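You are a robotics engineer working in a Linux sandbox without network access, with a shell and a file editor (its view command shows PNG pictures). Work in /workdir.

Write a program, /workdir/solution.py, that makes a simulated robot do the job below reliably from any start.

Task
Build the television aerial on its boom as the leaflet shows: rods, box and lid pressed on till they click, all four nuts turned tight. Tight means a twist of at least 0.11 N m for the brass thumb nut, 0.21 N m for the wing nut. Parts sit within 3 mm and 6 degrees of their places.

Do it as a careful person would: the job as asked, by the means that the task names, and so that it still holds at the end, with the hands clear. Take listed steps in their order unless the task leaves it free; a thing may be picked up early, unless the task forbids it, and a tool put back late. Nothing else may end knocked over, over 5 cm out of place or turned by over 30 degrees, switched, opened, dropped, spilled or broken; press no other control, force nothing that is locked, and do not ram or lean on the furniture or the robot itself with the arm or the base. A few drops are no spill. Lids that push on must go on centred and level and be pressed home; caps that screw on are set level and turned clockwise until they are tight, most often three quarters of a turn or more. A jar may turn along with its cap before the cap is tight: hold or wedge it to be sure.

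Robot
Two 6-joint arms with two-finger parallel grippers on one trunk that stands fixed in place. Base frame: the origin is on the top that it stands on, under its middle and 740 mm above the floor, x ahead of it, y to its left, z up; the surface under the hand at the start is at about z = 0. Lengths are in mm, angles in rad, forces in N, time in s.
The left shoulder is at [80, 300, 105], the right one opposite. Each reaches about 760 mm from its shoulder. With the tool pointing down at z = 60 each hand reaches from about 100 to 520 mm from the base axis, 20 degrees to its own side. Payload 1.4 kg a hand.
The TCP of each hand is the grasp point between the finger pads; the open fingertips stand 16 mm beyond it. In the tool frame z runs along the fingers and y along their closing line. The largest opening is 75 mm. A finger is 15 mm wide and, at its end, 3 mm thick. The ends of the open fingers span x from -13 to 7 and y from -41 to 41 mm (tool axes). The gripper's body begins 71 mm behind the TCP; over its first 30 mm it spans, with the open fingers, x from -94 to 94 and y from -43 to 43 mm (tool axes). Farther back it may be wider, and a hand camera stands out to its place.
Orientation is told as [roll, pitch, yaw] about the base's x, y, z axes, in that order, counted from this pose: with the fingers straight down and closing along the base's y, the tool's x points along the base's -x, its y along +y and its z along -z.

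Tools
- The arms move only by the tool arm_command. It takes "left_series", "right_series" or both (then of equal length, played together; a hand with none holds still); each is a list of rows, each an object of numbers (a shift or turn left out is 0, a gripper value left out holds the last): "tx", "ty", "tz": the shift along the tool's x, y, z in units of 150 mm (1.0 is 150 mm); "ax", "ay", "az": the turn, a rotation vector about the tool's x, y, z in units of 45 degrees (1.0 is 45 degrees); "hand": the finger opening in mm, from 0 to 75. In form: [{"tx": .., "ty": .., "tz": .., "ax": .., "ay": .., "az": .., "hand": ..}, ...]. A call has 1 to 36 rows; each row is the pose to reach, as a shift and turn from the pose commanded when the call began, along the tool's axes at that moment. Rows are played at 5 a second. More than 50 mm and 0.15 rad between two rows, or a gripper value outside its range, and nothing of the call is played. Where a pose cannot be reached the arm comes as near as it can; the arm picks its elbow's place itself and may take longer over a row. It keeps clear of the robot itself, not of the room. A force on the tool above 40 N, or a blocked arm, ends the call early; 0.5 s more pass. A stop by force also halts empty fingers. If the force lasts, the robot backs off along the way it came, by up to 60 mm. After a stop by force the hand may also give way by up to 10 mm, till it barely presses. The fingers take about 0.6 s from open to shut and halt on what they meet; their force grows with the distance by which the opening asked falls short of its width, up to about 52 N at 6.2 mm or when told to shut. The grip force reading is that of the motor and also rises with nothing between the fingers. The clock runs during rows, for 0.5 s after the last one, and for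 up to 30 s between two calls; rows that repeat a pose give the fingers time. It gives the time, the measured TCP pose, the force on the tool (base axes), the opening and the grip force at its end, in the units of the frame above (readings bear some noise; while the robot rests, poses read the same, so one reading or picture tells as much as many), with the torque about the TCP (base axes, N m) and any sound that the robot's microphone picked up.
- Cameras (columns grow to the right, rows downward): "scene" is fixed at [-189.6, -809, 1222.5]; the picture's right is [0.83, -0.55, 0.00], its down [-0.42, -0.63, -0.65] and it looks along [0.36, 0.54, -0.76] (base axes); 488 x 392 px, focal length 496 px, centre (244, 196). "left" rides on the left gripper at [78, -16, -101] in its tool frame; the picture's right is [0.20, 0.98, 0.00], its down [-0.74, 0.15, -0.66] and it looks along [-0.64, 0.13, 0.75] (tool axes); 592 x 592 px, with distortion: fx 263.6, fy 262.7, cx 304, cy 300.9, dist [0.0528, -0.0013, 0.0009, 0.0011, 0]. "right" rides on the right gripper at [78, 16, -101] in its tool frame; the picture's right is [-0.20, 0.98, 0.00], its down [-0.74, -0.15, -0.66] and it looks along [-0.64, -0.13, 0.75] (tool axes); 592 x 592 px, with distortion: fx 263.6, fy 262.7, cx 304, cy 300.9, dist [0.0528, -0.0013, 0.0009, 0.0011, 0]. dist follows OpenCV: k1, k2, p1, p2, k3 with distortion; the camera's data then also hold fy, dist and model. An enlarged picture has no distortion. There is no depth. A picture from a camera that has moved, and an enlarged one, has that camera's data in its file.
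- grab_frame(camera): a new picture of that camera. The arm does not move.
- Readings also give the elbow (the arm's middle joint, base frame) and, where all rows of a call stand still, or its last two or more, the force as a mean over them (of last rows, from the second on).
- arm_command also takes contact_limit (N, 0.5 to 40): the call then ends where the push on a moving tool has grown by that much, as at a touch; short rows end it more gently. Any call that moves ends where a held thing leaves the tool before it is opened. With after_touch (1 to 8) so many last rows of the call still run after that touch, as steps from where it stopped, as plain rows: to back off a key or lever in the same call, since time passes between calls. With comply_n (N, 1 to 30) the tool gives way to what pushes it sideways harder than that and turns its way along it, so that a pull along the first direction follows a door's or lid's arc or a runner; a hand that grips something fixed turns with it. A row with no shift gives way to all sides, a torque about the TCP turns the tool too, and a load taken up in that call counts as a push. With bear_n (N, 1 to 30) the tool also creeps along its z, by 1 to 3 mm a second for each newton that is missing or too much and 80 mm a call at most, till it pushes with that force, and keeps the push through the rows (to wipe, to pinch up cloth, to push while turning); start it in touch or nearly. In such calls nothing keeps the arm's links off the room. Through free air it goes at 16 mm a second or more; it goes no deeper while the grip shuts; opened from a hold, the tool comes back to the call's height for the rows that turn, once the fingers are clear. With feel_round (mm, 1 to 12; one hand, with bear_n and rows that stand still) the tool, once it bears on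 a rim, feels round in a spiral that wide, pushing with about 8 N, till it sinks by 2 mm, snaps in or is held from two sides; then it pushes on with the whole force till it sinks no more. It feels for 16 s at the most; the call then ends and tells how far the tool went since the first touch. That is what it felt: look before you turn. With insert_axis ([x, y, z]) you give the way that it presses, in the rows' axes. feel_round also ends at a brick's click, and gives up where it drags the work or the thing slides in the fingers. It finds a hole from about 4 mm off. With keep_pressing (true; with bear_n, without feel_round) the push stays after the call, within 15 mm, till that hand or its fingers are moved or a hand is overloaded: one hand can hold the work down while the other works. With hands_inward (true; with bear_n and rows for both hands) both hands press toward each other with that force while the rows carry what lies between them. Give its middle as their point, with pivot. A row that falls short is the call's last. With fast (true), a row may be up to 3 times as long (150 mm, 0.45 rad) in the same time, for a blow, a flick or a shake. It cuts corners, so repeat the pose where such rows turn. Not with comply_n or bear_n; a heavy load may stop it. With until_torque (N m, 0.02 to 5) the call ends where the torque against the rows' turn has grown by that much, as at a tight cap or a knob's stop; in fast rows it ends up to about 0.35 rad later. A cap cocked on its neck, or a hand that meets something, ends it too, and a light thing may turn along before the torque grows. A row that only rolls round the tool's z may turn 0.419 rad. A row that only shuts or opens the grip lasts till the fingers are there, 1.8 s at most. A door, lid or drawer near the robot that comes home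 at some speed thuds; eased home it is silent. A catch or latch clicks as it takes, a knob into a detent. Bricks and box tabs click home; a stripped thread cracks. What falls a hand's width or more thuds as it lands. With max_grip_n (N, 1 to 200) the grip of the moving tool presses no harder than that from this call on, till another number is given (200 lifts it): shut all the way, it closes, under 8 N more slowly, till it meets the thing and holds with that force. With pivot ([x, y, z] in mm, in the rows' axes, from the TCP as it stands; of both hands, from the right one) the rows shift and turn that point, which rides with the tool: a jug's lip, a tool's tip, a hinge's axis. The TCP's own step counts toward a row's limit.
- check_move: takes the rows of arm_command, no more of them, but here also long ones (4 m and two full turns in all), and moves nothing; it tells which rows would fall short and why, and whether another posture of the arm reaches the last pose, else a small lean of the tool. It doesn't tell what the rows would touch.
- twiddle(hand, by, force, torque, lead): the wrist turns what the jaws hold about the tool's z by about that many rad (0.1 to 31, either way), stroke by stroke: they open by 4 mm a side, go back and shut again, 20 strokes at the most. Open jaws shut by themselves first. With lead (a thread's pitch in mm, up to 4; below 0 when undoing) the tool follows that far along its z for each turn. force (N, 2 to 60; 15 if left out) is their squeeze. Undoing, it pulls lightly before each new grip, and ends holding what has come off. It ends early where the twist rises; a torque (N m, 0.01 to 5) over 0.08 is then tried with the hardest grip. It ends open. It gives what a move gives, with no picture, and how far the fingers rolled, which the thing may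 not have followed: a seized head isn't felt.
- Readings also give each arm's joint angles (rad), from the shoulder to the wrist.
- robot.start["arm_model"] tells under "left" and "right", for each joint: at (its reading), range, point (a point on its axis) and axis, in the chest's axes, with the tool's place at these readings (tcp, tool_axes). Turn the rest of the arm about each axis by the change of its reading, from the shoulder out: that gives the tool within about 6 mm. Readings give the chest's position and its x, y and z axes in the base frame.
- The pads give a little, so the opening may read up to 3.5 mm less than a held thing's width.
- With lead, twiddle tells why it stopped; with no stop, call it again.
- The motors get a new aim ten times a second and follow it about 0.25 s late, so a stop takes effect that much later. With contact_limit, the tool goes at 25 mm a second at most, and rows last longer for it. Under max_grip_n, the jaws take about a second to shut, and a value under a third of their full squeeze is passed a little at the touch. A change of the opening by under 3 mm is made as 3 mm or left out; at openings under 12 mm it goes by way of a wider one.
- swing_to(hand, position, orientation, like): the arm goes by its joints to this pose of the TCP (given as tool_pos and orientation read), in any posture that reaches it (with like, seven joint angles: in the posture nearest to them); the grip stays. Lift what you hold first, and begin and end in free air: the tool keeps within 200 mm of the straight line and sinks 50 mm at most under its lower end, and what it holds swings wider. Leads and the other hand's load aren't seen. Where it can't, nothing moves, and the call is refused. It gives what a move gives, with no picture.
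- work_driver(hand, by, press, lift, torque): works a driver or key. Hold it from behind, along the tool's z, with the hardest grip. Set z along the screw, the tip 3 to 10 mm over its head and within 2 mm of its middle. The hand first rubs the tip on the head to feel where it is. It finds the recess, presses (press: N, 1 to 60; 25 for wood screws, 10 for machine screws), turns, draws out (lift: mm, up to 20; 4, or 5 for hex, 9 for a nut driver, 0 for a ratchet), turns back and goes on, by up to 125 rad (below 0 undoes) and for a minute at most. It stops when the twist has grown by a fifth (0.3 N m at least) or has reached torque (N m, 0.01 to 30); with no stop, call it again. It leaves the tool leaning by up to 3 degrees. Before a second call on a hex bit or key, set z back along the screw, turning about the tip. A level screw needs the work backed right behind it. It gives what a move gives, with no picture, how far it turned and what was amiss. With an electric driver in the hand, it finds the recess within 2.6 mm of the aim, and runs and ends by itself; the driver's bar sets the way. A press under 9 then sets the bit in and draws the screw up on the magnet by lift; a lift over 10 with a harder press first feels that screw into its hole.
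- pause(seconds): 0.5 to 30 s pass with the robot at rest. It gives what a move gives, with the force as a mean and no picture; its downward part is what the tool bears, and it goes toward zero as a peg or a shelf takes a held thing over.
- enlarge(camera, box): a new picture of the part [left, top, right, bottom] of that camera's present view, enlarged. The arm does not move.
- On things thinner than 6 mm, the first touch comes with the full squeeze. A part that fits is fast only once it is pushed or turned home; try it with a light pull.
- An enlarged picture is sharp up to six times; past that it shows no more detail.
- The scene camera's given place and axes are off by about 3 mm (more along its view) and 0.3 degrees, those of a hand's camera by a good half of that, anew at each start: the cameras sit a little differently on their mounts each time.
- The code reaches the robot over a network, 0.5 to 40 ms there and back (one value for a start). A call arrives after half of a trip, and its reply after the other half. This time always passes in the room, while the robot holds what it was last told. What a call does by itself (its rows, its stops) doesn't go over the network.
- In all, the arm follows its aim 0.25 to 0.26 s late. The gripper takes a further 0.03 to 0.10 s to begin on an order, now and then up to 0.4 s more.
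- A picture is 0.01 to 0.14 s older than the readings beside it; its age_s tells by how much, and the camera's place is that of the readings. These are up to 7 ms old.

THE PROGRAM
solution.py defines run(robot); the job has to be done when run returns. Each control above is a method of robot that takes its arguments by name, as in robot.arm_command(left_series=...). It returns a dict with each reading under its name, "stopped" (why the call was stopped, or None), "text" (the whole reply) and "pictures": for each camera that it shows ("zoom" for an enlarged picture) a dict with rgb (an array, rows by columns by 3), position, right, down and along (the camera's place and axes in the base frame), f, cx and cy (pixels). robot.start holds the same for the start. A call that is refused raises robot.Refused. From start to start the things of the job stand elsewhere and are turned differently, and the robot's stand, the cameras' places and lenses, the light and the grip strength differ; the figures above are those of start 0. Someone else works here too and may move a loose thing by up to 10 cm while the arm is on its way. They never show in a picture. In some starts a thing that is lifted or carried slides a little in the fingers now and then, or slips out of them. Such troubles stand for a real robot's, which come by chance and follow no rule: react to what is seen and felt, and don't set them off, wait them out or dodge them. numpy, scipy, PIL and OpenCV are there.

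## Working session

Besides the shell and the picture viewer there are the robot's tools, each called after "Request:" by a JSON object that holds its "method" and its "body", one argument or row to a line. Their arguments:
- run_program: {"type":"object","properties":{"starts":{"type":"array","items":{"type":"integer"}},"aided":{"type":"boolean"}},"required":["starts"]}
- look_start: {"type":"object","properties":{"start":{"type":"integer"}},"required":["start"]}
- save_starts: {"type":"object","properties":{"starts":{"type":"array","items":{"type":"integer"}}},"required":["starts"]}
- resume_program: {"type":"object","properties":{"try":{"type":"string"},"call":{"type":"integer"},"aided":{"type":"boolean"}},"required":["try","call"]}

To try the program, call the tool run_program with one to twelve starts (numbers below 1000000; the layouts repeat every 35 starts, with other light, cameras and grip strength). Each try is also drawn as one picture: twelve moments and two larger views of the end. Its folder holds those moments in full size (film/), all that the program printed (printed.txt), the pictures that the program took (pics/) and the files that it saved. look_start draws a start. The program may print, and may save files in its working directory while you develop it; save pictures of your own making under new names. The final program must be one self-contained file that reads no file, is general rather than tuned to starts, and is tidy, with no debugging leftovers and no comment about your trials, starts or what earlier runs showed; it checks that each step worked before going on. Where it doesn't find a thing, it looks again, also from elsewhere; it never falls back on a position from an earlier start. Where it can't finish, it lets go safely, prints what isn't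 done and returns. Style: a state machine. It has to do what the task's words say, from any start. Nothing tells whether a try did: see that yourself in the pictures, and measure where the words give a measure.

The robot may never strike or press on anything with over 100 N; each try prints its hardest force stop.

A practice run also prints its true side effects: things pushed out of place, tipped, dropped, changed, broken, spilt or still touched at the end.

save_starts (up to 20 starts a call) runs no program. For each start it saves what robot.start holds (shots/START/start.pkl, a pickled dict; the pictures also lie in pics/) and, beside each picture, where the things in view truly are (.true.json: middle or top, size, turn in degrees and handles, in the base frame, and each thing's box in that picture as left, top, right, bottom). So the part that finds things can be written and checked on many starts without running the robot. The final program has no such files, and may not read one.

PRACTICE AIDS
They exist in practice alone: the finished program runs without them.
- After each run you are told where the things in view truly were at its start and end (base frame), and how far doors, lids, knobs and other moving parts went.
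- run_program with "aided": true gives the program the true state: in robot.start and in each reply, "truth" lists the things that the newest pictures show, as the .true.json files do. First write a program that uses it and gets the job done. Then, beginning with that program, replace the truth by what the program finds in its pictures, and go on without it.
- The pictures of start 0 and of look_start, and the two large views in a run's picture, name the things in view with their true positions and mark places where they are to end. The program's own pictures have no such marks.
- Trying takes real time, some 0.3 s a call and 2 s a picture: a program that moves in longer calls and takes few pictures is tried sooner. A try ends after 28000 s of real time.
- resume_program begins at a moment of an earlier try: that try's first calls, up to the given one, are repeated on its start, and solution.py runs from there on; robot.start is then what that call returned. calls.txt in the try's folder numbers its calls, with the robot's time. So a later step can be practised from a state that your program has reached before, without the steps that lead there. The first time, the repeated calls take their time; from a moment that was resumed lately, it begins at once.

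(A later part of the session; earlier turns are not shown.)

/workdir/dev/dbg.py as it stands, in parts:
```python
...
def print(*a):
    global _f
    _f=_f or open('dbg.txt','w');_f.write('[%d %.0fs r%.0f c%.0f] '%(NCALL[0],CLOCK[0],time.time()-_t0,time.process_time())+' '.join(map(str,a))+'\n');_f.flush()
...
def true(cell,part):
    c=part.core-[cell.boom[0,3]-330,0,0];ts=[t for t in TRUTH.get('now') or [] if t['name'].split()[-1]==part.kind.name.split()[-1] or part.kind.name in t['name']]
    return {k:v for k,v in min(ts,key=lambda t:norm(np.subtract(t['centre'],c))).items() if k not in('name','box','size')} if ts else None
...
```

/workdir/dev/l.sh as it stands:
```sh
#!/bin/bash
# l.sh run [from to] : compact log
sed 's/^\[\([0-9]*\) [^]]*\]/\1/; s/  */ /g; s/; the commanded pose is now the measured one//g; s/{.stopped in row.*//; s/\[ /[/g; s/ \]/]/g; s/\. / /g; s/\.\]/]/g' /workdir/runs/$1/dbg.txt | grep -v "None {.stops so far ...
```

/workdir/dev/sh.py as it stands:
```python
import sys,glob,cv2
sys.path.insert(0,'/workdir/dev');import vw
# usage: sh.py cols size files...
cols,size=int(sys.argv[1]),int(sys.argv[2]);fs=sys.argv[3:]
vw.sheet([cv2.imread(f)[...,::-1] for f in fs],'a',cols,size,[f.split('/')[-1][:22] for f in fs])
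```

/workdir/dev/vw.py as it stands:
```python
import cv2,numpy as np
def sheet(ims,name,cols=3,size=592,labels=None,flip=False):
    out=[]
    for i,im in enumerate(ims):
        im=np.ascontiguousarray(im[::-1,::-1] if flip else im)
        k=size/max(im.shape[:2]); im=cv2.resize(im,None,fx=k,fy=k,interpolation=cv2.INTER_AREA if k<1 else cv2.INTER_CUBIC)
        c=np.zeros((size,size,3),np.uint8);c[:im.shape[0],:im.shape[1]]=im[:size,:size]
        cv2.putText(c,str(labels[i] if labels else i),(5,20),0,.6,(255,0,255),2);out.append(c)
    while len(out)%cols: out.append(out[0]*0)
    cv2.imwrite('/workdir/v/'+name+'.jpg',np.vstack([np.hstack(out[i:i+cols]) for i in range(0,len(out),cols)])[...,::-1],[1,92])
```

```bash
cd /workdir; W=190 dev/l.sh 043_start9 | head -90
```

```text
148 > choose 
148 chain clamp block [690 570 11] tilt 0 cost inf
148 pull False ('left', array([678., 580., 32]), array([0.82, -0.34, -0.46]), 'way', array([-87., 23., 0]), np.float64(5.36))
148 > approach clamp block
152 refind clamp block 0.78 moved [-1.81 2.53 -8.09 0.1 0.39 0.41] vs rest [-7.93 -0.12 0.64]
152 hold.follow [-1.81 2.53 -8.09 0.1 0.39 0.41] floor -8.1 score 
152 > push clamp block
157 > look_round clamp block
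160 notice +clamp block[689 578 2] 0.69
160 > choose clamp block
160 chain clamp block [689 578 11] tilt 0 cost inf
160 pull False ('left', array([675., 603., 34]), array([0.83, -0.14, -0.54]), 'way', array([-90., 0., 0]), np.float64(5.9))
160 > approach clamp block
163 refind clamp block 0.76 moved [-0.21 -2.7 -8.39 -0.12 0.43 -0.14] vs rest [-8.28 0.05 0.68]
163 hold.follow [-0.21 -2.7 -8.39 -0.12 0.43 -0.14] floor -8.4 score 
163 notice +unknown thing[713 569 8] 0.00 +unknown thing[728 615 8] 0.00 +unknown thing[721 658 8] 0.00
163 > push clamp block
168 > look_round clamp block
172 notice +strap[473 691 4] 0.50 +unknown thing[689 601 8] 0.00 -strap[547 670 3]
175 notice +clamp block[686 576 5] 0.68 -unknown thing[713 569 8] -unknown thing[689 601 8]
175 > choose clamp block
175 chain clamp block [686 576 11] tilt 0 cost inf
175 pull False ('left', array([674., 603., 34]), array([0.84, -0.27, -0.47]), 'way', array([-87., -23., 0]), np.float64(6.03))
175 > approach clamp block
178 refind clamp block 0.75 moved [3.35 1.37 -8.66 0.53 0.07 1.41] vs rest [-8.26 -0.06 0.41]
178 hold.follow [3.35 1.37 -8.66 0.53 0.07 1.41] floor -8.4 score 
178 notice +unknown thing[725 654 8] 0.00 -unknown thing[721 658 8]
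178 > push clamp block
183 > look_round clamp block
189 notice +clamp block[667 578 0] 0.75 -unknown thing[728 615 8] -unknown thing[725 654 8]
189 > choose clamp block
189 chain clamp block [667 578 10] tilt 89 cost inf
189 pull False ('left', array([664., 586., 31]), array([0.8 , -0.33, -0.5]), 'way', array([-87., -23., 0]), np.float64(4.91))
189 > approach clamp block
192 refind clamp block 0.75 moved [0.8 -6.7 -8.58 -0.06 0.48 -0.53] vs rest [-8.51 -0.2 0.6]
192 hold.follow [0.8 -6.7 -8.58 -0.06 0.48 -0.53] floor -8.6 score 
192 > push clamp block
197 > look_round clamp block
201 notice +clamp block[643 569 4] 0.67
201 > choose clamp block
201 chain clamp block [643 569 10] tilt 89 cost inf
201 pull False ('left', array([629., 561., 32]), array([0.74, -0.04, -0.67]), 'way', array([-90., 0., 0]), np.float64(4.48))
201 > approach clamp block
204 refind clamp block 0.75 moved [2.26 -2.44 -9.2 0.18 -0.21 -0.48] vs rest [-8.9 -0.46 -0.01]
204 hold.follow [2.26 -2.44 -9.2 0.18 -0.21 -0.48] floor -9.1 score 
204 notice +unknown thing[595 518 8] 0.00 +unknown thing[722 595 8] 0.00 +unknown thing[732 651 8] 0.00 +unknown thing[644 508 8] 0.00 +unknown thing[668 573 8] 0.00
204 > push clamp block
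209 > look_round clamp block
212 notice +clamp block[643 568 3] 0.65 -unknown thing[595 518 8] -unknown thing[668 573 8]
212 > choose clamp block
212 chain clamp block [643 568 10] tilt 90 cost inf
212 pull False ('left', array([633., 562., 31]), array([0.82, -0.07, -0.57]), 'way', array([-87., 23., 0]), np.float64(4.45))
212 > approach clamp block
215 refind clamp block 0.74 moved [1.14 1.95 -8.89 0.46 0.22 0.27] vs rest [-8.54 -0.17 0.08]
215 hold.follow [1.14 1.95 -8.89 0.46 0.22 0.27] floor -8.6 score 
215 notice +unknown thing[692 528 8] 0.00 +unknown thing[613 514 8] 0.00 +unknown thing[719 585 8] 0.00 +unknown thing[613 596 8] 0.00 +unknown thing[620 561 8] 0.00 +unknown thing[669 576 8
215 > push clamp block
220 > look_round clamp block
223 notice +clamp block[641 566 3] 0.77 -unknown thing[732 651 8] -unknown thing[613 596 8] -unknown thing[620 561 8]
223 > choose clamp block
223 chain clamp block [641 566 10] tilt 90 cost inf
223 pull False ('left', array([632., 578., 32]), array([0.73, -0.04, -0.68]), 'way', array([-87., 23., 0]), np.float64(4.63))
223 > approach clamp block
226 refind clamp block 0.73 moved [-2.28 5.35 -8.85 -0.05 0.11 0.52] vs rest [-8.7 -0.29 0.03]
226 hold.follow [-2.28 5.35 -8.85 -0.05 0.11 0.52] floor -8.8 score 
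226 notice +unknown thing[719 606 8] 0.00 +unknown thing[595 586 8] 0.00 +unknown thing[726 666 8] 0.00 +unknown thing[604 517 8] 0.00 +unknown thing[663 583 8] 0.00 -unknown thing[644 508 8
226 > push clamp block
231 > look_round clamp block
234 notice +clamp block[643 566 3] 0.73 -unknown thing[595 586 8]
234 > choose clamp block
234 chain clamp block [643 566 10] tilt 89 cost inf
234 pull False ('left', array([638., 566., 31]), array([0.74, -0.11, -0.67]), 'way', array([-87., 23., 0]), np.float64(4.54))
234 > approach clamp block
237 refind clamp block 0.73 moved [-4.03 6.34 -8.03 -0.26 -0.65 0.3] vs rest [-8.02 -0.23 -0.19]
237 hold.follow [-4.03 6.34 -8.03 -0.26 -0.65 0.3] floor -8.2 score 
237 notice +unknown thing[593 574 8] 0.00 +unknown thing[599 519 8] 0.00 +unknown thing[727 636 8] 0.00 +unknown thing[740 696 8] 0.00 +unknown thing[646 508 8] 0.00 -unknown thing[719 606 8
237 > push clamp block
242 > look_round clamp block
245 notice +strap[467 694 4] 0.52 -strap[471 692 5] -unknown thing[593 574 8]
248 notice +clamp block[638 570 3] 0.67 -unknown thing[599 519 8]
248 > choose clamp block
248 chain clamp block [638 570 10] tilt 90 cost inf
248 pull False ('left', array([629., 566., 31]), array([0.81, -0.04, -0.58]), 'way', array([-87., 23., 0]), np.float64(4.24))
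248 > approach clamp block
251 refind clamp block 0.77 moved [2.54 -2.39 -8.79 0.34 0.11 0.46] vs rest [-8.4 -0.33 -0.06]
251 hold.follow [2.54 -2.39 -8.79 0.34 0.11 0.46] floor -8.6 score 
251 notice +unknown thing[598 588 8] 0.00 +unknown thing[720 592 8] 0.00 +unknown thing[607 514 8] 0.00 +unknown thing[667 575 8] 0.00 -unknown thing[663 583 8] -unknown thing[646 508 8]
251 > push clamp block
256 > look_round clamp block
259 notice +clamp block[640 565 3] 0.74 -unknown thing[727 636 8] -unknown thing[740 696 8] -unknown thing[598 588 8]
```

```bash
cd /workdir; W=170 dev/l.sh 043_start9 259 | grep -v notice | head -70; ls runs/043_start9/*.jpg | head -40
```

```text
259 > choose clamp block
259 chain clamp block [640 565 10] tilt 90 cost inf
259 pull False ('left', array([634., 557., 32]), array([0.8 , -0.05, -0.6]), 'way', array([-87., 23., 0]), np.float64(4.37))
259 > approach clamp block
262 refind clamp block 0.77 moved [-2.22 7.09 -7.81 -0.33 0.85 0.4] vs rest [-7.68 -0.48 0.69]
262 hold.follow [-2.22 7.09 -7.81 -0.33 0.85 0.4] floor -7.9 score 
262 > push clamp block
267 > look_round clamp block
270 > choose clamp block
270 chain clamp block [640 567 10] tilt 89 cost inf
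270 pull False ('left', array([635., 564., 31]), array([0.78, -0.05, -0.63]), 'way', array([-87., 23., 0]), np.float64(4.08))
270 > approach clamp block
273 refind clamp block 0.77 moved [-3.83 5.14 -7.64 -0.42 -0.4 0.32] vs rest [-7.63 -0.4 -0.02]
273 hold.follow [-3.83 5.14 -7.64 -0.42 -0.4 0.32] floor -7.8 score 
273 > push clamp block
278 > look_round clamp block
284 > choose clamp block
284 chain clamp block [632 572 10] tilt 90 cost inf
284 pull False ('left', array([626., 567., 35]), array([0.67, -0.2 , -0.71]), 'way', array([-87., 23., 0]), np.float64(4.37))
284 > approach clamp block
287 refind clamp block 0.76 moved [2.08 -3.28 -8.24 0.51 0.61 0.43] vs rest [-7.93 -0.03 0.49]
287 hold.follow [2.08 -3.28 -8.24 0.51 0.61 0.43] floor -8.0 score 
287 > push clamp block
292 > look_round clamp block
295 > choose clamp block
295 chain clamp block [623 574 10] tilt 90 cost inf
295 pull False ('left', array([591., 563., 12]), array([0.73, -0.01, -0.68]), 'way', array([30., 17., 0]), np.float64(4.06))
295 > approach clamp block
298 refind clamp block 0.77 moved [-0.54 0.31 -7.86 -0.05 0.24 0.02] vs rest [-7.79 -0.11 0.11]
298 hold.follow [-0.54 0.31 -7.86 -0.05 0.24 0.02] floor -7.8 score 
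298 > push clamp block
303 > look_round clamp block
306 > choose clamp block
306 chain clamp block [631 574 10] tilt 89 cost inf
306 pull False ('left', array([625., 580., 33]), array([0.76, -0.15, -0.64]), 'way', array([-90., 0., 0]), np.float64(4.16))
306 > approach clamp block
309 refind clamp block 0.77 moved [-2.77 5.13 -7.56 -0.22 0.37 -0.01] vs rest [-7.56 -0.21 0.41]
309 hold.follow [-2.77 5.13 -7.56 -0.22 0.37 -0.01] floor -7.7 score 
309 > push clamp block
314 > look_round clamp block
317 > choose clamp block
317 chain clamp block [631 574 10] tilt 89 cost inf
317 pull False ('left', array([628., 577., 31]), array([0.78, -0.02, -0.63]), 'way', array([-58., -16., 0]), np.float64(4.28))
317 > approach clamp block
320 refind clamp block 0.74 moved [-2.55 4.52 -7.85 -0.32 -0.12 0.11] vs rest [-7.82 -0.36 -0.02]
320 hold.follow [-2.55 4.52 -7.85 -0.32 -0.12 0.11] floor -8.0 score 
320 > push clamp block
325 > look_round clamp block
328 > choose clamp block
328 chain clamp block [627 579 11] tilt 89 cost inf
328 pull False ('left', array([621., 581., 31]), array([0.77, -0.08, -0.64]), 'way', array([-90., 0., 0]), np.float64(4.06))
328 > approach clamp block
331 refind clamp block 0.79 moved [1.43 -1.36 -8.78 0.35 -0.24 -0.28] vs rest [-8.34 -0.52 0.27]
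331 hold.follow [1.43 -1.36 -8.78 0.35 -0.24 -0.28] floor -8.6 score 
331 > push clamp block
336 > look_round clamp block
339 > choose clamp block
339 chain clamp block [627 579 10] tilt 90 cost inf
339 pull False ('left', array([622., 579., 35]), array([0.71, -0.12, -0.7]), 'way', array([-90., 0., 0]), np.float64(3.94))
339 > approach clamp block
342 refind clamp block 0.78 moved [-0.18 -1.87 -7.59 0.38 0.56 -0.2] vs rest [-7.29 -0.1 0.38]
342 hold.follow [-0.18 -1.87 -7.59 0.38 0.56 -0.2] floor -7.4 score 
342 > push clamp block
347 > look_round clamp block
350 > choose clamp block
350 chain clamp block [624 578 10] tilt 90 cost inf
350 pull False ('left', array([647., 600., 29]), array([0.75, 0.03, -0.66]), 'way', array([-60., 0., 0]), np.float64(3.93))
350 > approach clamp block
353 refind clamp block 0.76 moved [-0.1 -3.15 -8.21 0.16 0.79 -0.29] vs rest [-8.13 -0.01 0.82]
353 hold.follow [-0.1 -3.15 -8.21 0.16 0.79 -0.29] floor -8.2 score 
runs/043_start9/d0152_001_hover_clamp_block.jpg
runs/043_start9/d0160_002_notice.jpg
runs/043_start9/d0163_003_hover_clamp_block.jpg
runs/043_start9/d0163_004_notice.jpg
runs/043_start9/d0172_005_notice.jpg
runs/043_start9/d0175_006_notice.jpg
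runs/043_start9/d0178_007_hover_clamp_block.jpg
runs/043_start9/d0178_008_notice.jpg
runs/043_start9/d0189_009_notice.jpg
runs/043_start9/d0192_010_hover_clamp_block.jpg
runs/043_start9/d0201_011_notice.jpg
runs/043_start9/d0204_012_hover_clamp_block.jpg
runs/043_start9/d0204_013_notice.jpg
runs/043_start9/d0212_014_notice.jpg
runs/043_start9/d0215_015_hover_clamp_block.jpg
runs/043_start9/d0215_016_notice.jpg
runs/043_start9/d0223_017_notice.jpg
runs/043_start9/d0226_018_hover_clamp_block.jpg
runs/043_start9/d0226_019_notice.jpg
runs/043_start9/d0234_020_notice.jpg
runs/043_start9/d0237_021_hover_clamp_block.jpg
runs/043_start9/d0237_022_notice.jpg
runs/043_start9/d0245_023_notice.jpg
runs/043_start9/d0248_024_notice.jpg
runs/043_start9/d0251_025_hover_clamp_block.jpg
runs/043_start9/d0251_026_notice.jpg
runs/043_start9/d0259_027_notice.jpg
runs/043_start9/d0262_028_hover_clamp_block.jpg
runs/043_start9/d0262_029_notice.jpg
runs/043_start9/d0270_030_notice.jpg
runs/043_start9/d0273_031_hover_clamp_block.jpg
runs/043_start9/d0273_032_notice.jpg
runs/043_start9/d0281_033_notice.jpg
runs/043_start9/d0284_034_notice.jpg
runs/043_start9/d0287_035_hover_clamp_block.jpg
runs/043_start9/d0287_036_notice.jpg
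runs/043_start9/d0295_037_notice.jpg
runs/043_start9/d0298_038_hover_clamp_block.jpg
runs/043_start9/d0298_039_notice.jpg
runs/043_start9/d0306_040_notice.jpg
```

```bash
cd /workdir; python dev/sh.py 3 480 runs/043_start9/d0152_001* runs/043_start9/d0163_004* runs/043_start9/d0204_013* runs/043_start9/d0215_016* runs/043_start9/d0160_002* runs/043_start9/d0172_005*;  W=170 dev/l.sh 043_start9 353 | grep -v notice | head -40
```

```text
353 refind clamp block 0.76 moved [-0.1 -3.15 -8.21 0.16 0.79 -0.29] vs rest [-8.13 -0.01 0.82]
353 hold.follow [-0.1 -3.15 -8.21 0.16 0.79 -0.29] floor -8.2 score 
353 > push clamp block
358 > look_round clamp block
361 > choose clamp block
361 chain clamp block [574 573 10] tilt 89 cost inf
361 pull False ('left', array([591., 570., 28]), array([0.75, 0.03, -0.66]), 'way', array([-35., 0., 0]), np.float64(2.5))
361 > approach clamp block
364 refind clamp block 0.8 moved [-4.38 4.87 -6.42 -0.11 0.63 0.26] vs rest [-6.35 0.04 0.72]
364 hold.follow [-4.38 4.87 -6.42 -0.11 0.63 0.26] floor -6.4 score 
364 > push clamp block
369 > look_round clamp block
372 > choose clamp block
372 chain clamp block [539 578 11] tilt 88 cost 6.93 left w 22 z [0.16 0.47 -0.87] 
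372 pull False None
372 > approach clamp block
375 refind clamp block 0.75 moved [0.14 -1.12 -5.13 -0.32 -1.54 -0.17] vs rest [-4.96 -0.54 -0.11]
375 hold.follow [0.14 -1.12 -5.13 -0.32 -1.54 -0.17] floor -5.3 score 
375 > pick clamp block
377 hold.follow [0.35 0.13 0.17 0.72 1.08 0.1] floor -4.8 score 0.86
390 settled [-0.62 -1.95 0.71] -> [1.83 0.89 -0.15 0.45 -0.36 -0.13] calls 12 F [3.5 1.9 1]
393 held clamp block True [0.85, 0.62] G [-3.8 -0.4 1.8 0.2 -0.8 -0.1] gap 21.8
393 > put_down clamp block
393 dest ([221.0, 670.0, 10.0], 90)
400 true T[210, 672, 10] -90 90
400 > choose clamp block
400 chain clamp block [210 670 10] tilt 90 cost 3.69 left w 72 z [0.71 0 -0.71] 
400 > approach clamp block
403 refind clamp block 0.77 moved [4.01 0.81 1.97 0.44 0.4 -0.27] vs rest [1.97 0.44 0.4]
403 hold.follow [4.01 0.81 1.97 0.44 0.4 -0.27] floor 1.8 score 0.83
403 > pick clamp block
405 hold.follow [-0.76 0.29 0.77 0.26 0.24 0.15] floor 2.4 score 0.75
406 settled [0.15 0.31 0.3] -> [0.15 0.31 0.3 0.2 0.12 -0.04] calls 0 F [-0.5 4.9 0.4]
409 held clamp block True [0.79, 0.79] G [-0.5 -0.1 1 -0.2 0.2 0.5] gap 71.0
409 > put_down clamp block
409 dest ([200.0, 675.0, 1.0], 6)
416 true T[196, 675, 11] 91 0
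```

View /workdir/v/a.jpg

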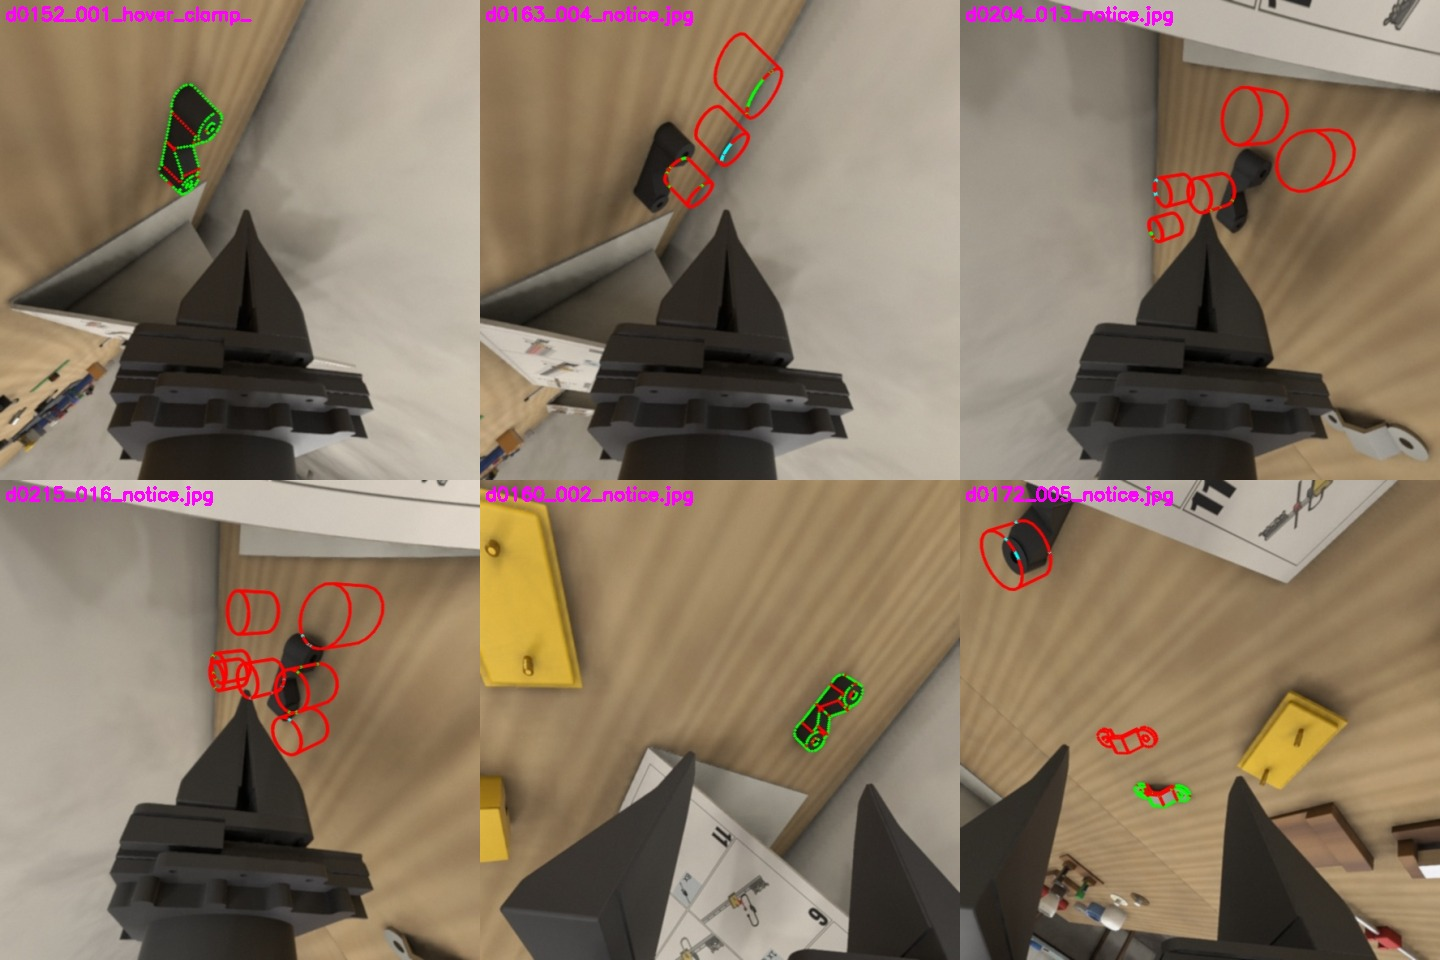

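```bash
cd /workdir; cat dev/env.py; cat dev/t89.py; ls shots | tr '\n' ' '; python - <<'EOF'
import json,glob,numpy as np
for s in range(20):
    seen={}
    for f in glob.glob(f'/workdir/shots/{s}/**/*.true.json',recursive=True):
        d=json.load(open(f))
        d=d if isinstance(d,list) else d.get('things',d)
        for t in d:
            c=t.get('centre') or t.get('middle') or t.get('top')
            seen[(t['name'],tuple(np.round(c)))]=t
    out=[]
    for (n,c),t in seen.items():
        if not any(w in n for w in('rod','nut','clamp','box ','dipole','board')): continue
        r=min(np.hypot(c[0]-60,c[1]-y) for y in(300,-300))
        if r>560: out.append('%s(%d,%d)r%d y%d'%(n.split()[-2][:5]+n.split()[-1][:5],c[0],c[1],r,t.get('yaw',0)))
    print(s,len(seen),*out)
EOF
```

```text
import sys,pickle,glob,time,json,os
sys.path.insert(0,'/workdir/dev')
for _f in sorted(glob.glob('/workdir/src/[a-y]_*.py')): exec(compile(open(_f).read(),_f,'exec'))
from vw import sheet
np.set_printoptions(precision=2,suppress=True,linewidth=160)
def draw(view,items,blockers=(),k=1,count=500,crop=None):
    im=cv2.resize(view.rgb,None,fx=k,fy=k,interpolation=cv2.INTER_CUBIC) if k!=1 else view.rgb.copy()
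    cols=[(0,255,0),(255,0,255),(0,255,255),(255,0,0),(0,0,255)]
    for j,(shape,T) in enumerate(items):
        line=outline(shape,T,view,blockers,count)
        if len(line.points)==0: continue
        for u in (trace(line,T,view)[0]+.5)*k-.5: cv2.circle(im,(int(u[0]*16),int(u[1]*16)),14,cols[j%5],-1,cv2.LINE_AA,4)
    return im
def rectify(view,T,xs,ys,z,res):
    x,y=np.meshgrid(np.arange(*xs,res),np.arange(*ys,res))
    uv=view.project(carry(T,np.stack([x,y,x*0+z],-1)))
    return cv2.remap(view.rgb,uv.astype(np.float32),None,cv2.INTER_CUBIC)
def unpack(d):
    v=View.__new__(View);v.__dict__.update(d)
    w=View(dict(rgb=d['rgb'],f=1,cx=0,cy=0,right=X,down=Y,along=Z,position=Z));v.colour=w.colour;return v
def lastrun(k=-1): return sorted(glob.glob('/workdir/runs/*'))[k]
def survey(r):
    l=pickle.load(open(f'/workdir/runs/{r}/log.pkl','rb'));l['v']=[unpack(v[4]) for v in l['views']];return l
SURVEYS=['014_start1','015_start5','016_start0','016_start3','016_start8','016_start14']
NAMES={'short aerial rod':ROD,'long reflector rod':REFLECTOR,'mast clamp block':BLOCK,'mast clamp strap':STRAP,'wing nut':WING_NUT,'brass thumb nut':THUMB_NUT,'junction box base':BASE,'folded dipole':DIPOLE,'matching board':BOARD,'junction box lid':LID}
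def drawfit(view,shape,T,blockers=(),size=390,count=250,pad=8):
    line=outline(shape,T,view,blockers,count);uv,n,sc=trace(line,T,view);w=np.hypot(.3*sc,.7);off,cl=edge_offsets(view,uv,n,w)
    lo,hi=uv.min(0)-pad,uv.max(0)+pad;c=(lo+hi)/2;k=size/(hi-lo).max()
    M=np.array([[k,0,size/2-k*c[0]],[0,k,size/2-k*c[1]]]);im=cv2.warpAffine(view.rgb,M,(size,size),flags=cv2.INTER_CUBIC)
    for u,g in zip(uv*k+M[:,2],cl*(np.abs(off)<1.2*w)): cv2.circle(im,(int(u[0]*16),int(u[1]*16)),18,(0,255,0) if g>.5 else (255,0,0),-1,cv2.LINE_AA,4)
    return im
def gather(kind,S=None,runs=None,border=90,thr=.45):
    obs=[];S=S or kind.shape
    for r in runs or SURVEYS:
        l=survey(r)
        for t in l['truth'].values():
            if NAMES.get(t['name']) is not kind: continue
            c=np.array(t['centre'])+[l['boom'][0,3]-330,0,0]
            for (side,q,P,m,_),v in zip(l['views'],l['v']):
                if not v.inside(v.project(c[None]),border).all() or gripper(75).hides(carry(inv(P),c[None]),carry(inv(P),v.pose[:3,3]),15)[0]: continue
                rest=kind.rests[1] if t['tilt']>45 else kind.rests[0];best=None
                for y in (0,90,180,-90):
                    T=shift(c[0],c[1],0)@turn(Z,(t['yaw']+y)*DEG)@rest
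                    for T0 in slide(S,[T],v,12):
                        T0=kind.dropped(T0,v,0)
                        f=fit(S,T0,[v],trust((8,8,1.2),(.5,.5,10)),(),np.geomspace(2.5,.3,6),count=200)
                        if best is None or f.score>best.score: best=f;E=T0
                if best and best.score>thr: obs.append(dict(views=[v],T=best.pose,E=E,prior=trust((8,8,1.2),(.5,.5,10)),score=best.score))
    return obs
def offline(ck):
    exec(open('/workdir/dev/dbg.py').read().split('def listing')[0].replace('def print','def _p'),globals())
    class R: start={};Refused=Exception
    return restore(R(),glob.glob('/workdir/runs/'+ck+'*')[0],Hands)[0]
def tilt(T): return round(math.degrees(math.acos(np.clip(T[2,2],-1,1))))

@functools.lru_cache(None)
def _pics(run):
    d=glob.glob('/workdir/runs/%s*'%run)[0]
    calls=[int(l.split()[0]) for l in open(d+'/calls.txt') if 'enlarge' in l or 'grab_frame' in l]
    files=sorted(glob.glob(d+'/pics/*.png'),key=lambda f:int(os.path.basename(f).split('_')[0]))
    return dict(zip(calls[::-1],files[::-1]))
def pic(run,n):
    f=_pics(run).get(n)
    if not f: return None
    d=json.load(open(f[:-3]+'json'));d['rgb']=cv2.imread(f)[...,::-1];return View(d)
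def ckbefore(run,n):
    fs=sorted(glob.glob('/workdir/runs/%s/ck*'%run));f=[x for x in fs if int(os.path.basename(x)[2:6])<=n] or fs[:1]
    return f[-1][len('/workdir/runs/'):]
def calview(cell,run,n,side=None):
    """picture of call n with the calibrated pose; sets the arm's state"""
    v=pic(run,n);f=_pics(run)[n];name=os.path.basename(f).split('_')[1][:-4]
    if side is None: side=name if name!='zoom' else None
    arms=[a for a in cell.arms if side in(None,a.side)]
    if len(arms)>1 and cell.active: arms=[cell.active]
    arm=arms[0];st=cell.robot.start;keep=arm.errors;arm.errors=np.zeros(13)
    q0=np.array(st[arm.side+'_joint angles'])[[0,1,3,4,5,6]];given=inv(arm.chain(q0)[0])@View(st['pictures'][arm.side]).pose
    q=arm.solve(v.pose@inv(given))[0];arm.errors=keep;arm.q=q;arm.pose=arm.pose_at(q);v.pose=arm.pose@arm.mount
    return v,arm
from env import *
def go(ck,kind,near=None):
    cell=offline(ck);ps=[p for p in cell.loose() if p.kind is kind]
    if near: ps.sort(key=lambda p:norm(p.core[:2]-near))
    p=ps[0];p.pose=p.kind.settled(p.pose)
    S=[s for s in seats() if s.kind is kind][-1]
    for it in range(3):
        t=time.time();c,h=Planner(cell,p,S).first_hold();t1=time.time()
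        print(ck,p.core.round(),'chain %.1f'%c,h and (h.arm.side,h.grasp.width,h.tool[:3,2],h.way),'%.1fs'%(t1-t))
        if c<5.5: break
        h=Pusher(cell,p,False).find(0.2) or Pusher(cell,p,True).find(0.2);print('   pull',h and (h.arm.side,carry(h.tool,(0,0,TIP))-p.core*(1,1,0),h.tool[:3,2],h.way,h.off,round(h.cost,2)),'%.1fs'%(time.time()-t1))
        if not h: break
        p.pose=pose(h.way)@p.pose
go('037_start9/ck0148_choose',BLOCK)
go('037_start13/ck1347_choose',THUMB_NUT)
go('037_start7/ck0174_choose',BLOCK)
go('037_start0/ck1768_choose',ROD,(596,-392))
go('037_start0/ck1849_choose',ROD,(666,-345))
0 1 10 11 12 13 14 15 16 17 18 19 2 3 4 5 6 7 8 9 0 16 clampstrap(687,407)r636 y54
1 16 clampblock(693,220)r638 y133 aeriarod(621,-460)r583 y-56
2 16 matchboard(634,408)r584 y172 aeriarod(696,-170)r649 y-86
3 16 foldedipol(485,736)r608 y-108 clampblock(630,640)r663 y-5
4 16 clampblock(610,104)r583 y12 aeriarod(559,-620)r592 y-145
5 16 aeriarod(544,-620)r580 y162 aeriarod(619,-514)r598 y-90
6 16
7 16 matchboard(659,347)r600 y2 clampblock(738,383)r683 y-31 aeriarod(622,-295)r562 y-77
8 16
9 16 clampblock(687,575)r684 y-94 clampstrap(548,672)r613 y-118 aeriarod(619,-47)r613 y76
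10 16
11 16 clampstrap(709,367)r652 y-21 aeriarod(599,-577)r606 y-171 aeriarod(650,-354)r592 y88
12 16 clampblock(629,308)r569 y-157
13 16 aeriarod(632,-403)r581 y42 boxbase(637,230)r581 y156
14 16 clampblock(604,656)r650 y-153
15 16 boxbase(647,427)r600 y156
16 16 aeriarod(686,-519)r663 y-179 boxbase(634,177)r587 y-117
17 16 clampblock(641,254)r582 y-112 aeriarod(579,-519)r563 y-94
18 16 aeriarod(633,-392)r580 y-27
19 16 clampstrap(670,281)r610 y-128
```

```bash
cd /workdir; cat src/g_parts.py
```

```text
# ---------------------------------------------------------------------------
# The kinds of parts, and telling them in a picture
# ---------------------------------------------------------------------------

DENSITY = {"metal": 2.7, "steel": 7.8, "brass": 8.5}
HALF_TURN = turn(Z, math.pi)


class Kind:
    """core: height of the middle of its bulk; spread: how far from there it is still thick;
    spins: in how many equal steps it can be turned about its z and be the same;
    rock: from how great a tilt it falls back to standing upright, with room to spare;
    perches: sides on which it may be found lying, but which it is not to be set down on."""

    def __init__(self, name, shape, count, colour, core, spread, spins=2, rock=7, perches=()):
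        self.name, self.shape, self.count, self.colour, self.rock = name, shape, count, colour, rock * DEG
        self.core, self.spread = core * Z, spread
        self.twins = [turn(Z, 2 * math.pi * k / spins) for k in range(spins)]
        self.skin, self.fine_skin = shape.skin(4), shape.skin(1.5)
        masses = [piece.volume * DENSITY.get(piece.tone, 1.2) for piece in shape.pieces]
        self.balance = np.average([piece.points.mean(0) for piece in shape.pieces], 0, masses)
        self.steady_rests = self.find_rests()
        self.rests = self.steady_rests + [self.rest_on(unit(down)) for down in perches]

    def rest_on(self, down):
        """The pose in which this side of the part lies on a table, with its core over the origin."""
        T = pose(R=rot(X * math.pi if down[2] > 0.9999 else unit(cross(down, -Z)) * angle_between(down, -Z)))
        return shift(*-carry(T, self.core)[:2], -self.underside(T)) @ T

    def find_rests(self):
        """The poses in which the part stays lying."""
        points, rests, downs = self.shape.points, [], []
        planes = np.unique(ConvexHull(points).equations.round(3), axis=0)
        for *down, offset in planes[np.argsort(planes[:, 2])]:
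            down = unit(down)
            T = self.rest_on(down)
            P, balance = carry(T, points), carry(T, self.balance)
            foot = P[P[:, 2] < 0.15, :2] - balance[:2]
            steady = cv2.pointPolygonTest(cv2.convexHull(foot.astype(np.float32)), (0, 0), True)
            if steady > 0.1 * balance[2] and all(angle_between(down, d) > 0.2 for d in downs):
                downs += [twin[:3, :3] @ down for twin in self.twins]
                rests.append(T)
        return rests

    def leeway(self, rest, axis):
        """How far the part can be tilted from a rest about this axis and still fall back, with some room to spare."""
        P, balance = carry(rest, self.shape.points), carry(rest, self.balance)
        return 0.7 * math.atan2(((P[P[:, 2] < 0.15] - balance) @ cross(axis, Z)).max(), balance[2])

    def underside(self, T):
        """The height of the part's lowest point."""
        return carry(T, self.shape.points)[:, 2].min()

    def dropped(self, T, view, floor):
        """The pose of rest on the floor that looks most like T in the view."""
        rest = self.settled(T, floor)
        core = carry(rest, self.core)
        return pose(view.ground(view.project(carry(T, self.core)), core[2]) - core) @ rest

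    def settled(self, T, floor=0.0):
        """The pose of rest on the floor that is nearest to T."""
        twin, rest = max(itertools.product(self.twins, self.rests), key=lambda pair: (T @ pair[0])[2, :3] @ pair[1][2, :3])
        M = (T @ twin)[:3, :3] @ rest[:3, :3].T
        yaw = math.atan2(M[1, 0] - M[0, 1], M[0, 0] + M[1, 1])
        return shift(*carry(T, self.core)[:2], floor) @ turn(Z, yaw) @ rest @ inv(twin)


ROD = Kind("rod", rod_shape(63.5, "black"), 8, "grey", 5, 14)
REFLECTOR = Kind("reflector", rod_shape(114.5, "red"), 1, "red", 5, 14)
BLOCK = Kind("clamp block", block_shape(), 1, "grey", 11, 30)
STRAP = Kind("strap", strap_shape(), 1, "grey", 6, 32)
WING_NUT = Kind("wing nut", wing_nut_shape(), 2, "grey", 9, 15, rock=25, perches=[(0.27, -1, 0), (-0.27, -1, 0)])
THUMB_NUT = Kind("thumb nut", thumb_nut_shape(), 2, "yellow", 8.5, 9, spins=20)
BASE = Kind("box base", base_shape(), 1, "yellow", 5, 25)
DIPOLE = Kind("dipole", dipole_shape(), 1, "grey", 14, 14, spins=1, perches=[-Z])
BOARD = Kind("board", board_shape(), 1, "green", 3, 22)
LID = Kind("lid", lid_shape(), 1, "yellow", 17.5, 25)
UNKNOWN = Kind("unknown thing", Shape(tube((0, 0, 0), (0, 0, 30), 15, "black")), 0, "any", 8, 0, spins=20)
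KINDS = (BLOCK, STRAP, WING_NUT, BASE, DIPOLE, BOARD, THUMB_NUT, LID, REFLECTOR, ROD)


@dataclass(eq=False)
class Part:
    kind: Kind
    pose: np.ndarray
    score: float = 0.0
    detail: float = 0.0     # pixels to a millimetre, when it was last seen
    held: bool = False
    mounted: bool = False

    @property
    def core(self):
        return carry(self.pose, self.kind.core)


@dataclass
class Spot:
    """A patch of a picture that is not bare table, round its thickest point."""
    middle: np.ndarray
    pixels: np.ndarray
    thickness: float        # mm
    colour: str
    place: np.ndarray


def disc(radius):
    return cv2.getStructuringElement(cv2.MORPH_ELLIPSE, (2 * max(1, round(radius)) + 1,) * 2)


def find_spots(view, ignored, wooden):
    """The patches that differ from the table and are thicker than a rod's tube, the thickest first.

    Where the wooden step shows, only a patch's colour counts."""
    samples = view.colour[::8, ::8][ignored[::8, ::8] == 0]
    if len(samples) < 100:
        return []
    off = view.colour - np.median(samples, axis=0)
    grid = (np.stack(np.meshgrid(np.arange(16), np.arange(16)), -1) + 0.5) * view.size / 16
    depths = carry(inv(view.pose), view.ground(grid, 9))[..., 2].astype(np.float32)
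    pixel = cv2.resize(depths, view.size.tolist()) / view.f[0]
    odd = (view.sharpness > 0.04) | (np.abs(off[..., 2]) > 0.14) | (np.abs(off[..., 1]) > 0.16)
    odd &= (wooden == 0) | (np.abs(off[..., 1] - 0.1) > 0.17) | (off[..., 2] > 0.2)
    odd = cv2.morphologyEx(odd.astype(np.uint8), cv2.MORPH_CLOSE, disc(2))
    gaps = cv2.connectedComponents(1 - odd, connectivity=4)[1]
    odd = (odd | (np.bincount(gaps.ravel(), pixel.ravel() ** 2) < 200)[gaps]) & (ignored == 0)
    thickness = 2 * (cv2.distanceTransform(odd, cv2.DIST_L2, 5) - 2) * pixel
    labels, spots = cv2.connectedComponents(odd)[1], []
    while thickness.max() > 8:
        row, column = np.unravel_index(np.argmax(thickness), thickness.shape)
        v, u = np.nonzero(labels == labels[row, column])
        away, thick = np.hypot(u - column, v - row) * pixel[row, column], thickness[row, column]
        _, red, yellow = off[v, u][away < thick / 2 + 6].T
        shares = {"red": 2 * np.mean(red > 0.4), "green": np.mean(red < -0.35), "yellow": np.mean(yellow > 0.2), "grey": 0.15}
        spots.append(Spot(np.array([column, row]), np.c_[u, v][away < 26], thick, max(shares, key=shares.get),
                          view.ground((column, row), 9)))
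        thickness[v[away < 14 + thick / 2], u[away < 14 + thick / 2]] = 0
    return spots


def fit_lying(kind, T, view, blockers, floor, reach=2.5, count=150, askew=0.0):
    """Fit a part that lies about as T tells.  Let it lean if it touches a blocker, or if it scores under askew."""
    rest, doubt = kind.settled(T, floor), view.height_doubt
    start = shift(0, 0, np.clip((carry(T, kind.core) - carry(rest, kind.core))[2], -2 * doubt, 2 * doubt)) @ rest
    flat = fit(kind.shape, start, [view], trust((8, 8, doubt), (0.7, 0.7, 10)), blockers, np.geomspace(reach, 0.3, 6), rest, count)
    if flat.score > 0.75 or flat.score >= askew and all(shape.distance(carry(inv(place) @ T, kind.skin)).min() > 4
                                                        for shape, place in blockers):
        return flat
    expected = T if kind.underside(T) > floor + 10 or apart(T, rest)[1] > 0.2 else rest
    leaning = fit(kind.shape, T, [view], trust((8, 8, 3 + doubt), 10), blockers, np.geomspace(1.5 * reach, 0.3, 10), expected, count)
    return flat if kind.underside(leaning.pose) < -3 * doubt or leaning.score < flat.score + 0.1 else leaning


def explains(kind, found, view, spot):
    """How well a fitted part accounts for a spot: by its own edges, by covering the spot, and by the spot's edges."""
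    u, v = spot.pixels.T
    shown = cv2.dilate(view.cover(solids_of(kind.shape, found.pose)), disc(4))
    drawn = np.zeros(view.size[::-1], np.uint8)
    uv = np.rint(view.project(carry(found.pose, outline(kind.shape, found.pose, view, count=500).points))).astype(int)
    drawn[uv[:, 1], uv[:, 0]] = 1
    edges = np.average(cv2.dilate(drawn, disc(3))[v, u], weights=(view.sharpness[v, u] > 0.045) + 1e-6)
    return found.score * (0.4 + 0.4 * shown[v, u].mean() + 0.2 * edges) * min(1.0, found.seen / 60) * shown[tuple(spot.middle[::-1])]


def recognise(view, spot, kinds, blockers, floor):
    """The part that is likeliest to be what shows at a spot, or None.  kinds gives each kind's odds."""
    def fitted(kind, T, askew=0.0):
        found = fit_lying(kind, T, view, blockers, floor, askew=askew)
        likely = kinds[kind] * (0.9 if found.pose[2, 2] < -0.5 else 1.0)
        return Part(kind, found.pose, likely * explains(kind, found, view, spot))

    guesses = []
    for kind in kinds:
        for number, rest in enumerate(kind.rests):
            at = shift(*view.ground(spot.middle, floor + carry(rest, kind.core)[2])[:2], floor)
            fine = np.linspace(-15, 15, 3 + int(kind.shape.radius / 7))[:-1] * DEG
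            for yaw in np.arange(0, 360 / (min(len(kind.twins), 12) if rest[2, 2] ** 2 > 0.99 else 1), 30) * DEG:
                line = outline(kind.shape, at @ turn(Z, yaw) @ rest, view, count=70)
                if len(line.points) > 20:
                    swept = [sweep(line, at @ turn(Z, yaw + a) @ rest, view, kind.spread, 1.2) for a in fine]
                    guesses.append((*max(swept, key=lambda item: item[0]), kind, number))
    parts, tried = [], []
    for _, shifted, kind, number in sorted(guesses, key=lambda guess: -guess[0]):
        if tried.count((kind, number)) < 2 and sum(k is kind for k, _ in tried) < 3:
            tried.append((kind, number))
            parts.append(fitted(kind, kind.dropped(swung(view, *shifted), view, floor)))
    parts.sort(key=lambda part: -part.score)
    if parts and 0.3 < parts[0].score < 0.62:
        parts += [part for part in [fitted(part.kind, part.pose, 0.75) for part in parts[:3]] if part.score > 0.65]
    return max(parts, key=lambda part: part.score, default=None)


@dataclass(eq=False)
class Seat:
    """Where a part belongs, and how it is fixed there: "rests", "clicks" or "screws"."""
    kind: Kind
    place: tuple            # from the middle of the boom's top
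    fixing: str
    entry: float            # how far above its seat the part first meets what guides it
    stop: float = 0.0       # how far above its seat the part comes to rest before it is fixed
    key: tuple = (0, 0, 0)  # the point of the part that has to be aligned
    part: Part = None       # once it may no longer be lifted off
    fixed: bool = False     # a click has been heard, or a tight nut's twist has been felt
    done: bool = False

    def pose(self, boom):
        return boom @ shift(0, 0, BOOM_TOP) @ shift(*self.place)


def seats():
    """In the order of the leaflet."""
    clamp = np.mean(STUDS)
    return [Seat(BLOCK, (0, clamp, 0), "rests", 44),
            Seat(STRAP, (0, clamp, 22), "rests", 22),
            *[Seat(WING_NUT, (0, y, 26), "screws", 18, 6) for y in STUDS],
            Seat(BASE, (0, BOX_HOLE, 0), "clicks", 11, 1),
            Seat(DIPOLE, (0, BOX_HOLE + 35.4, 0.4), "rests", 18, key=(0, -35.4, 8.6)),
            Seat(BOARD, (0, BOX_HOLE, 13.8), "rests", 13.2),
            *[Seat(THUMB_NUT, (x, BOX_HOLE, 15.9), "screws", 11.1, 5.3) for x in TERMINALS],
            Seat(LID, (0, BOX_HOLE, 3), "clicks", 6, 1),
            Seat(REFLECTOR, (0, REFLECTOR_HOLE, 0), "clicks", 11, 1),
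            *[Seat(ROD, (0, y, 0), "clicks", 11, 1) for y in ROD_HOLES]]
```

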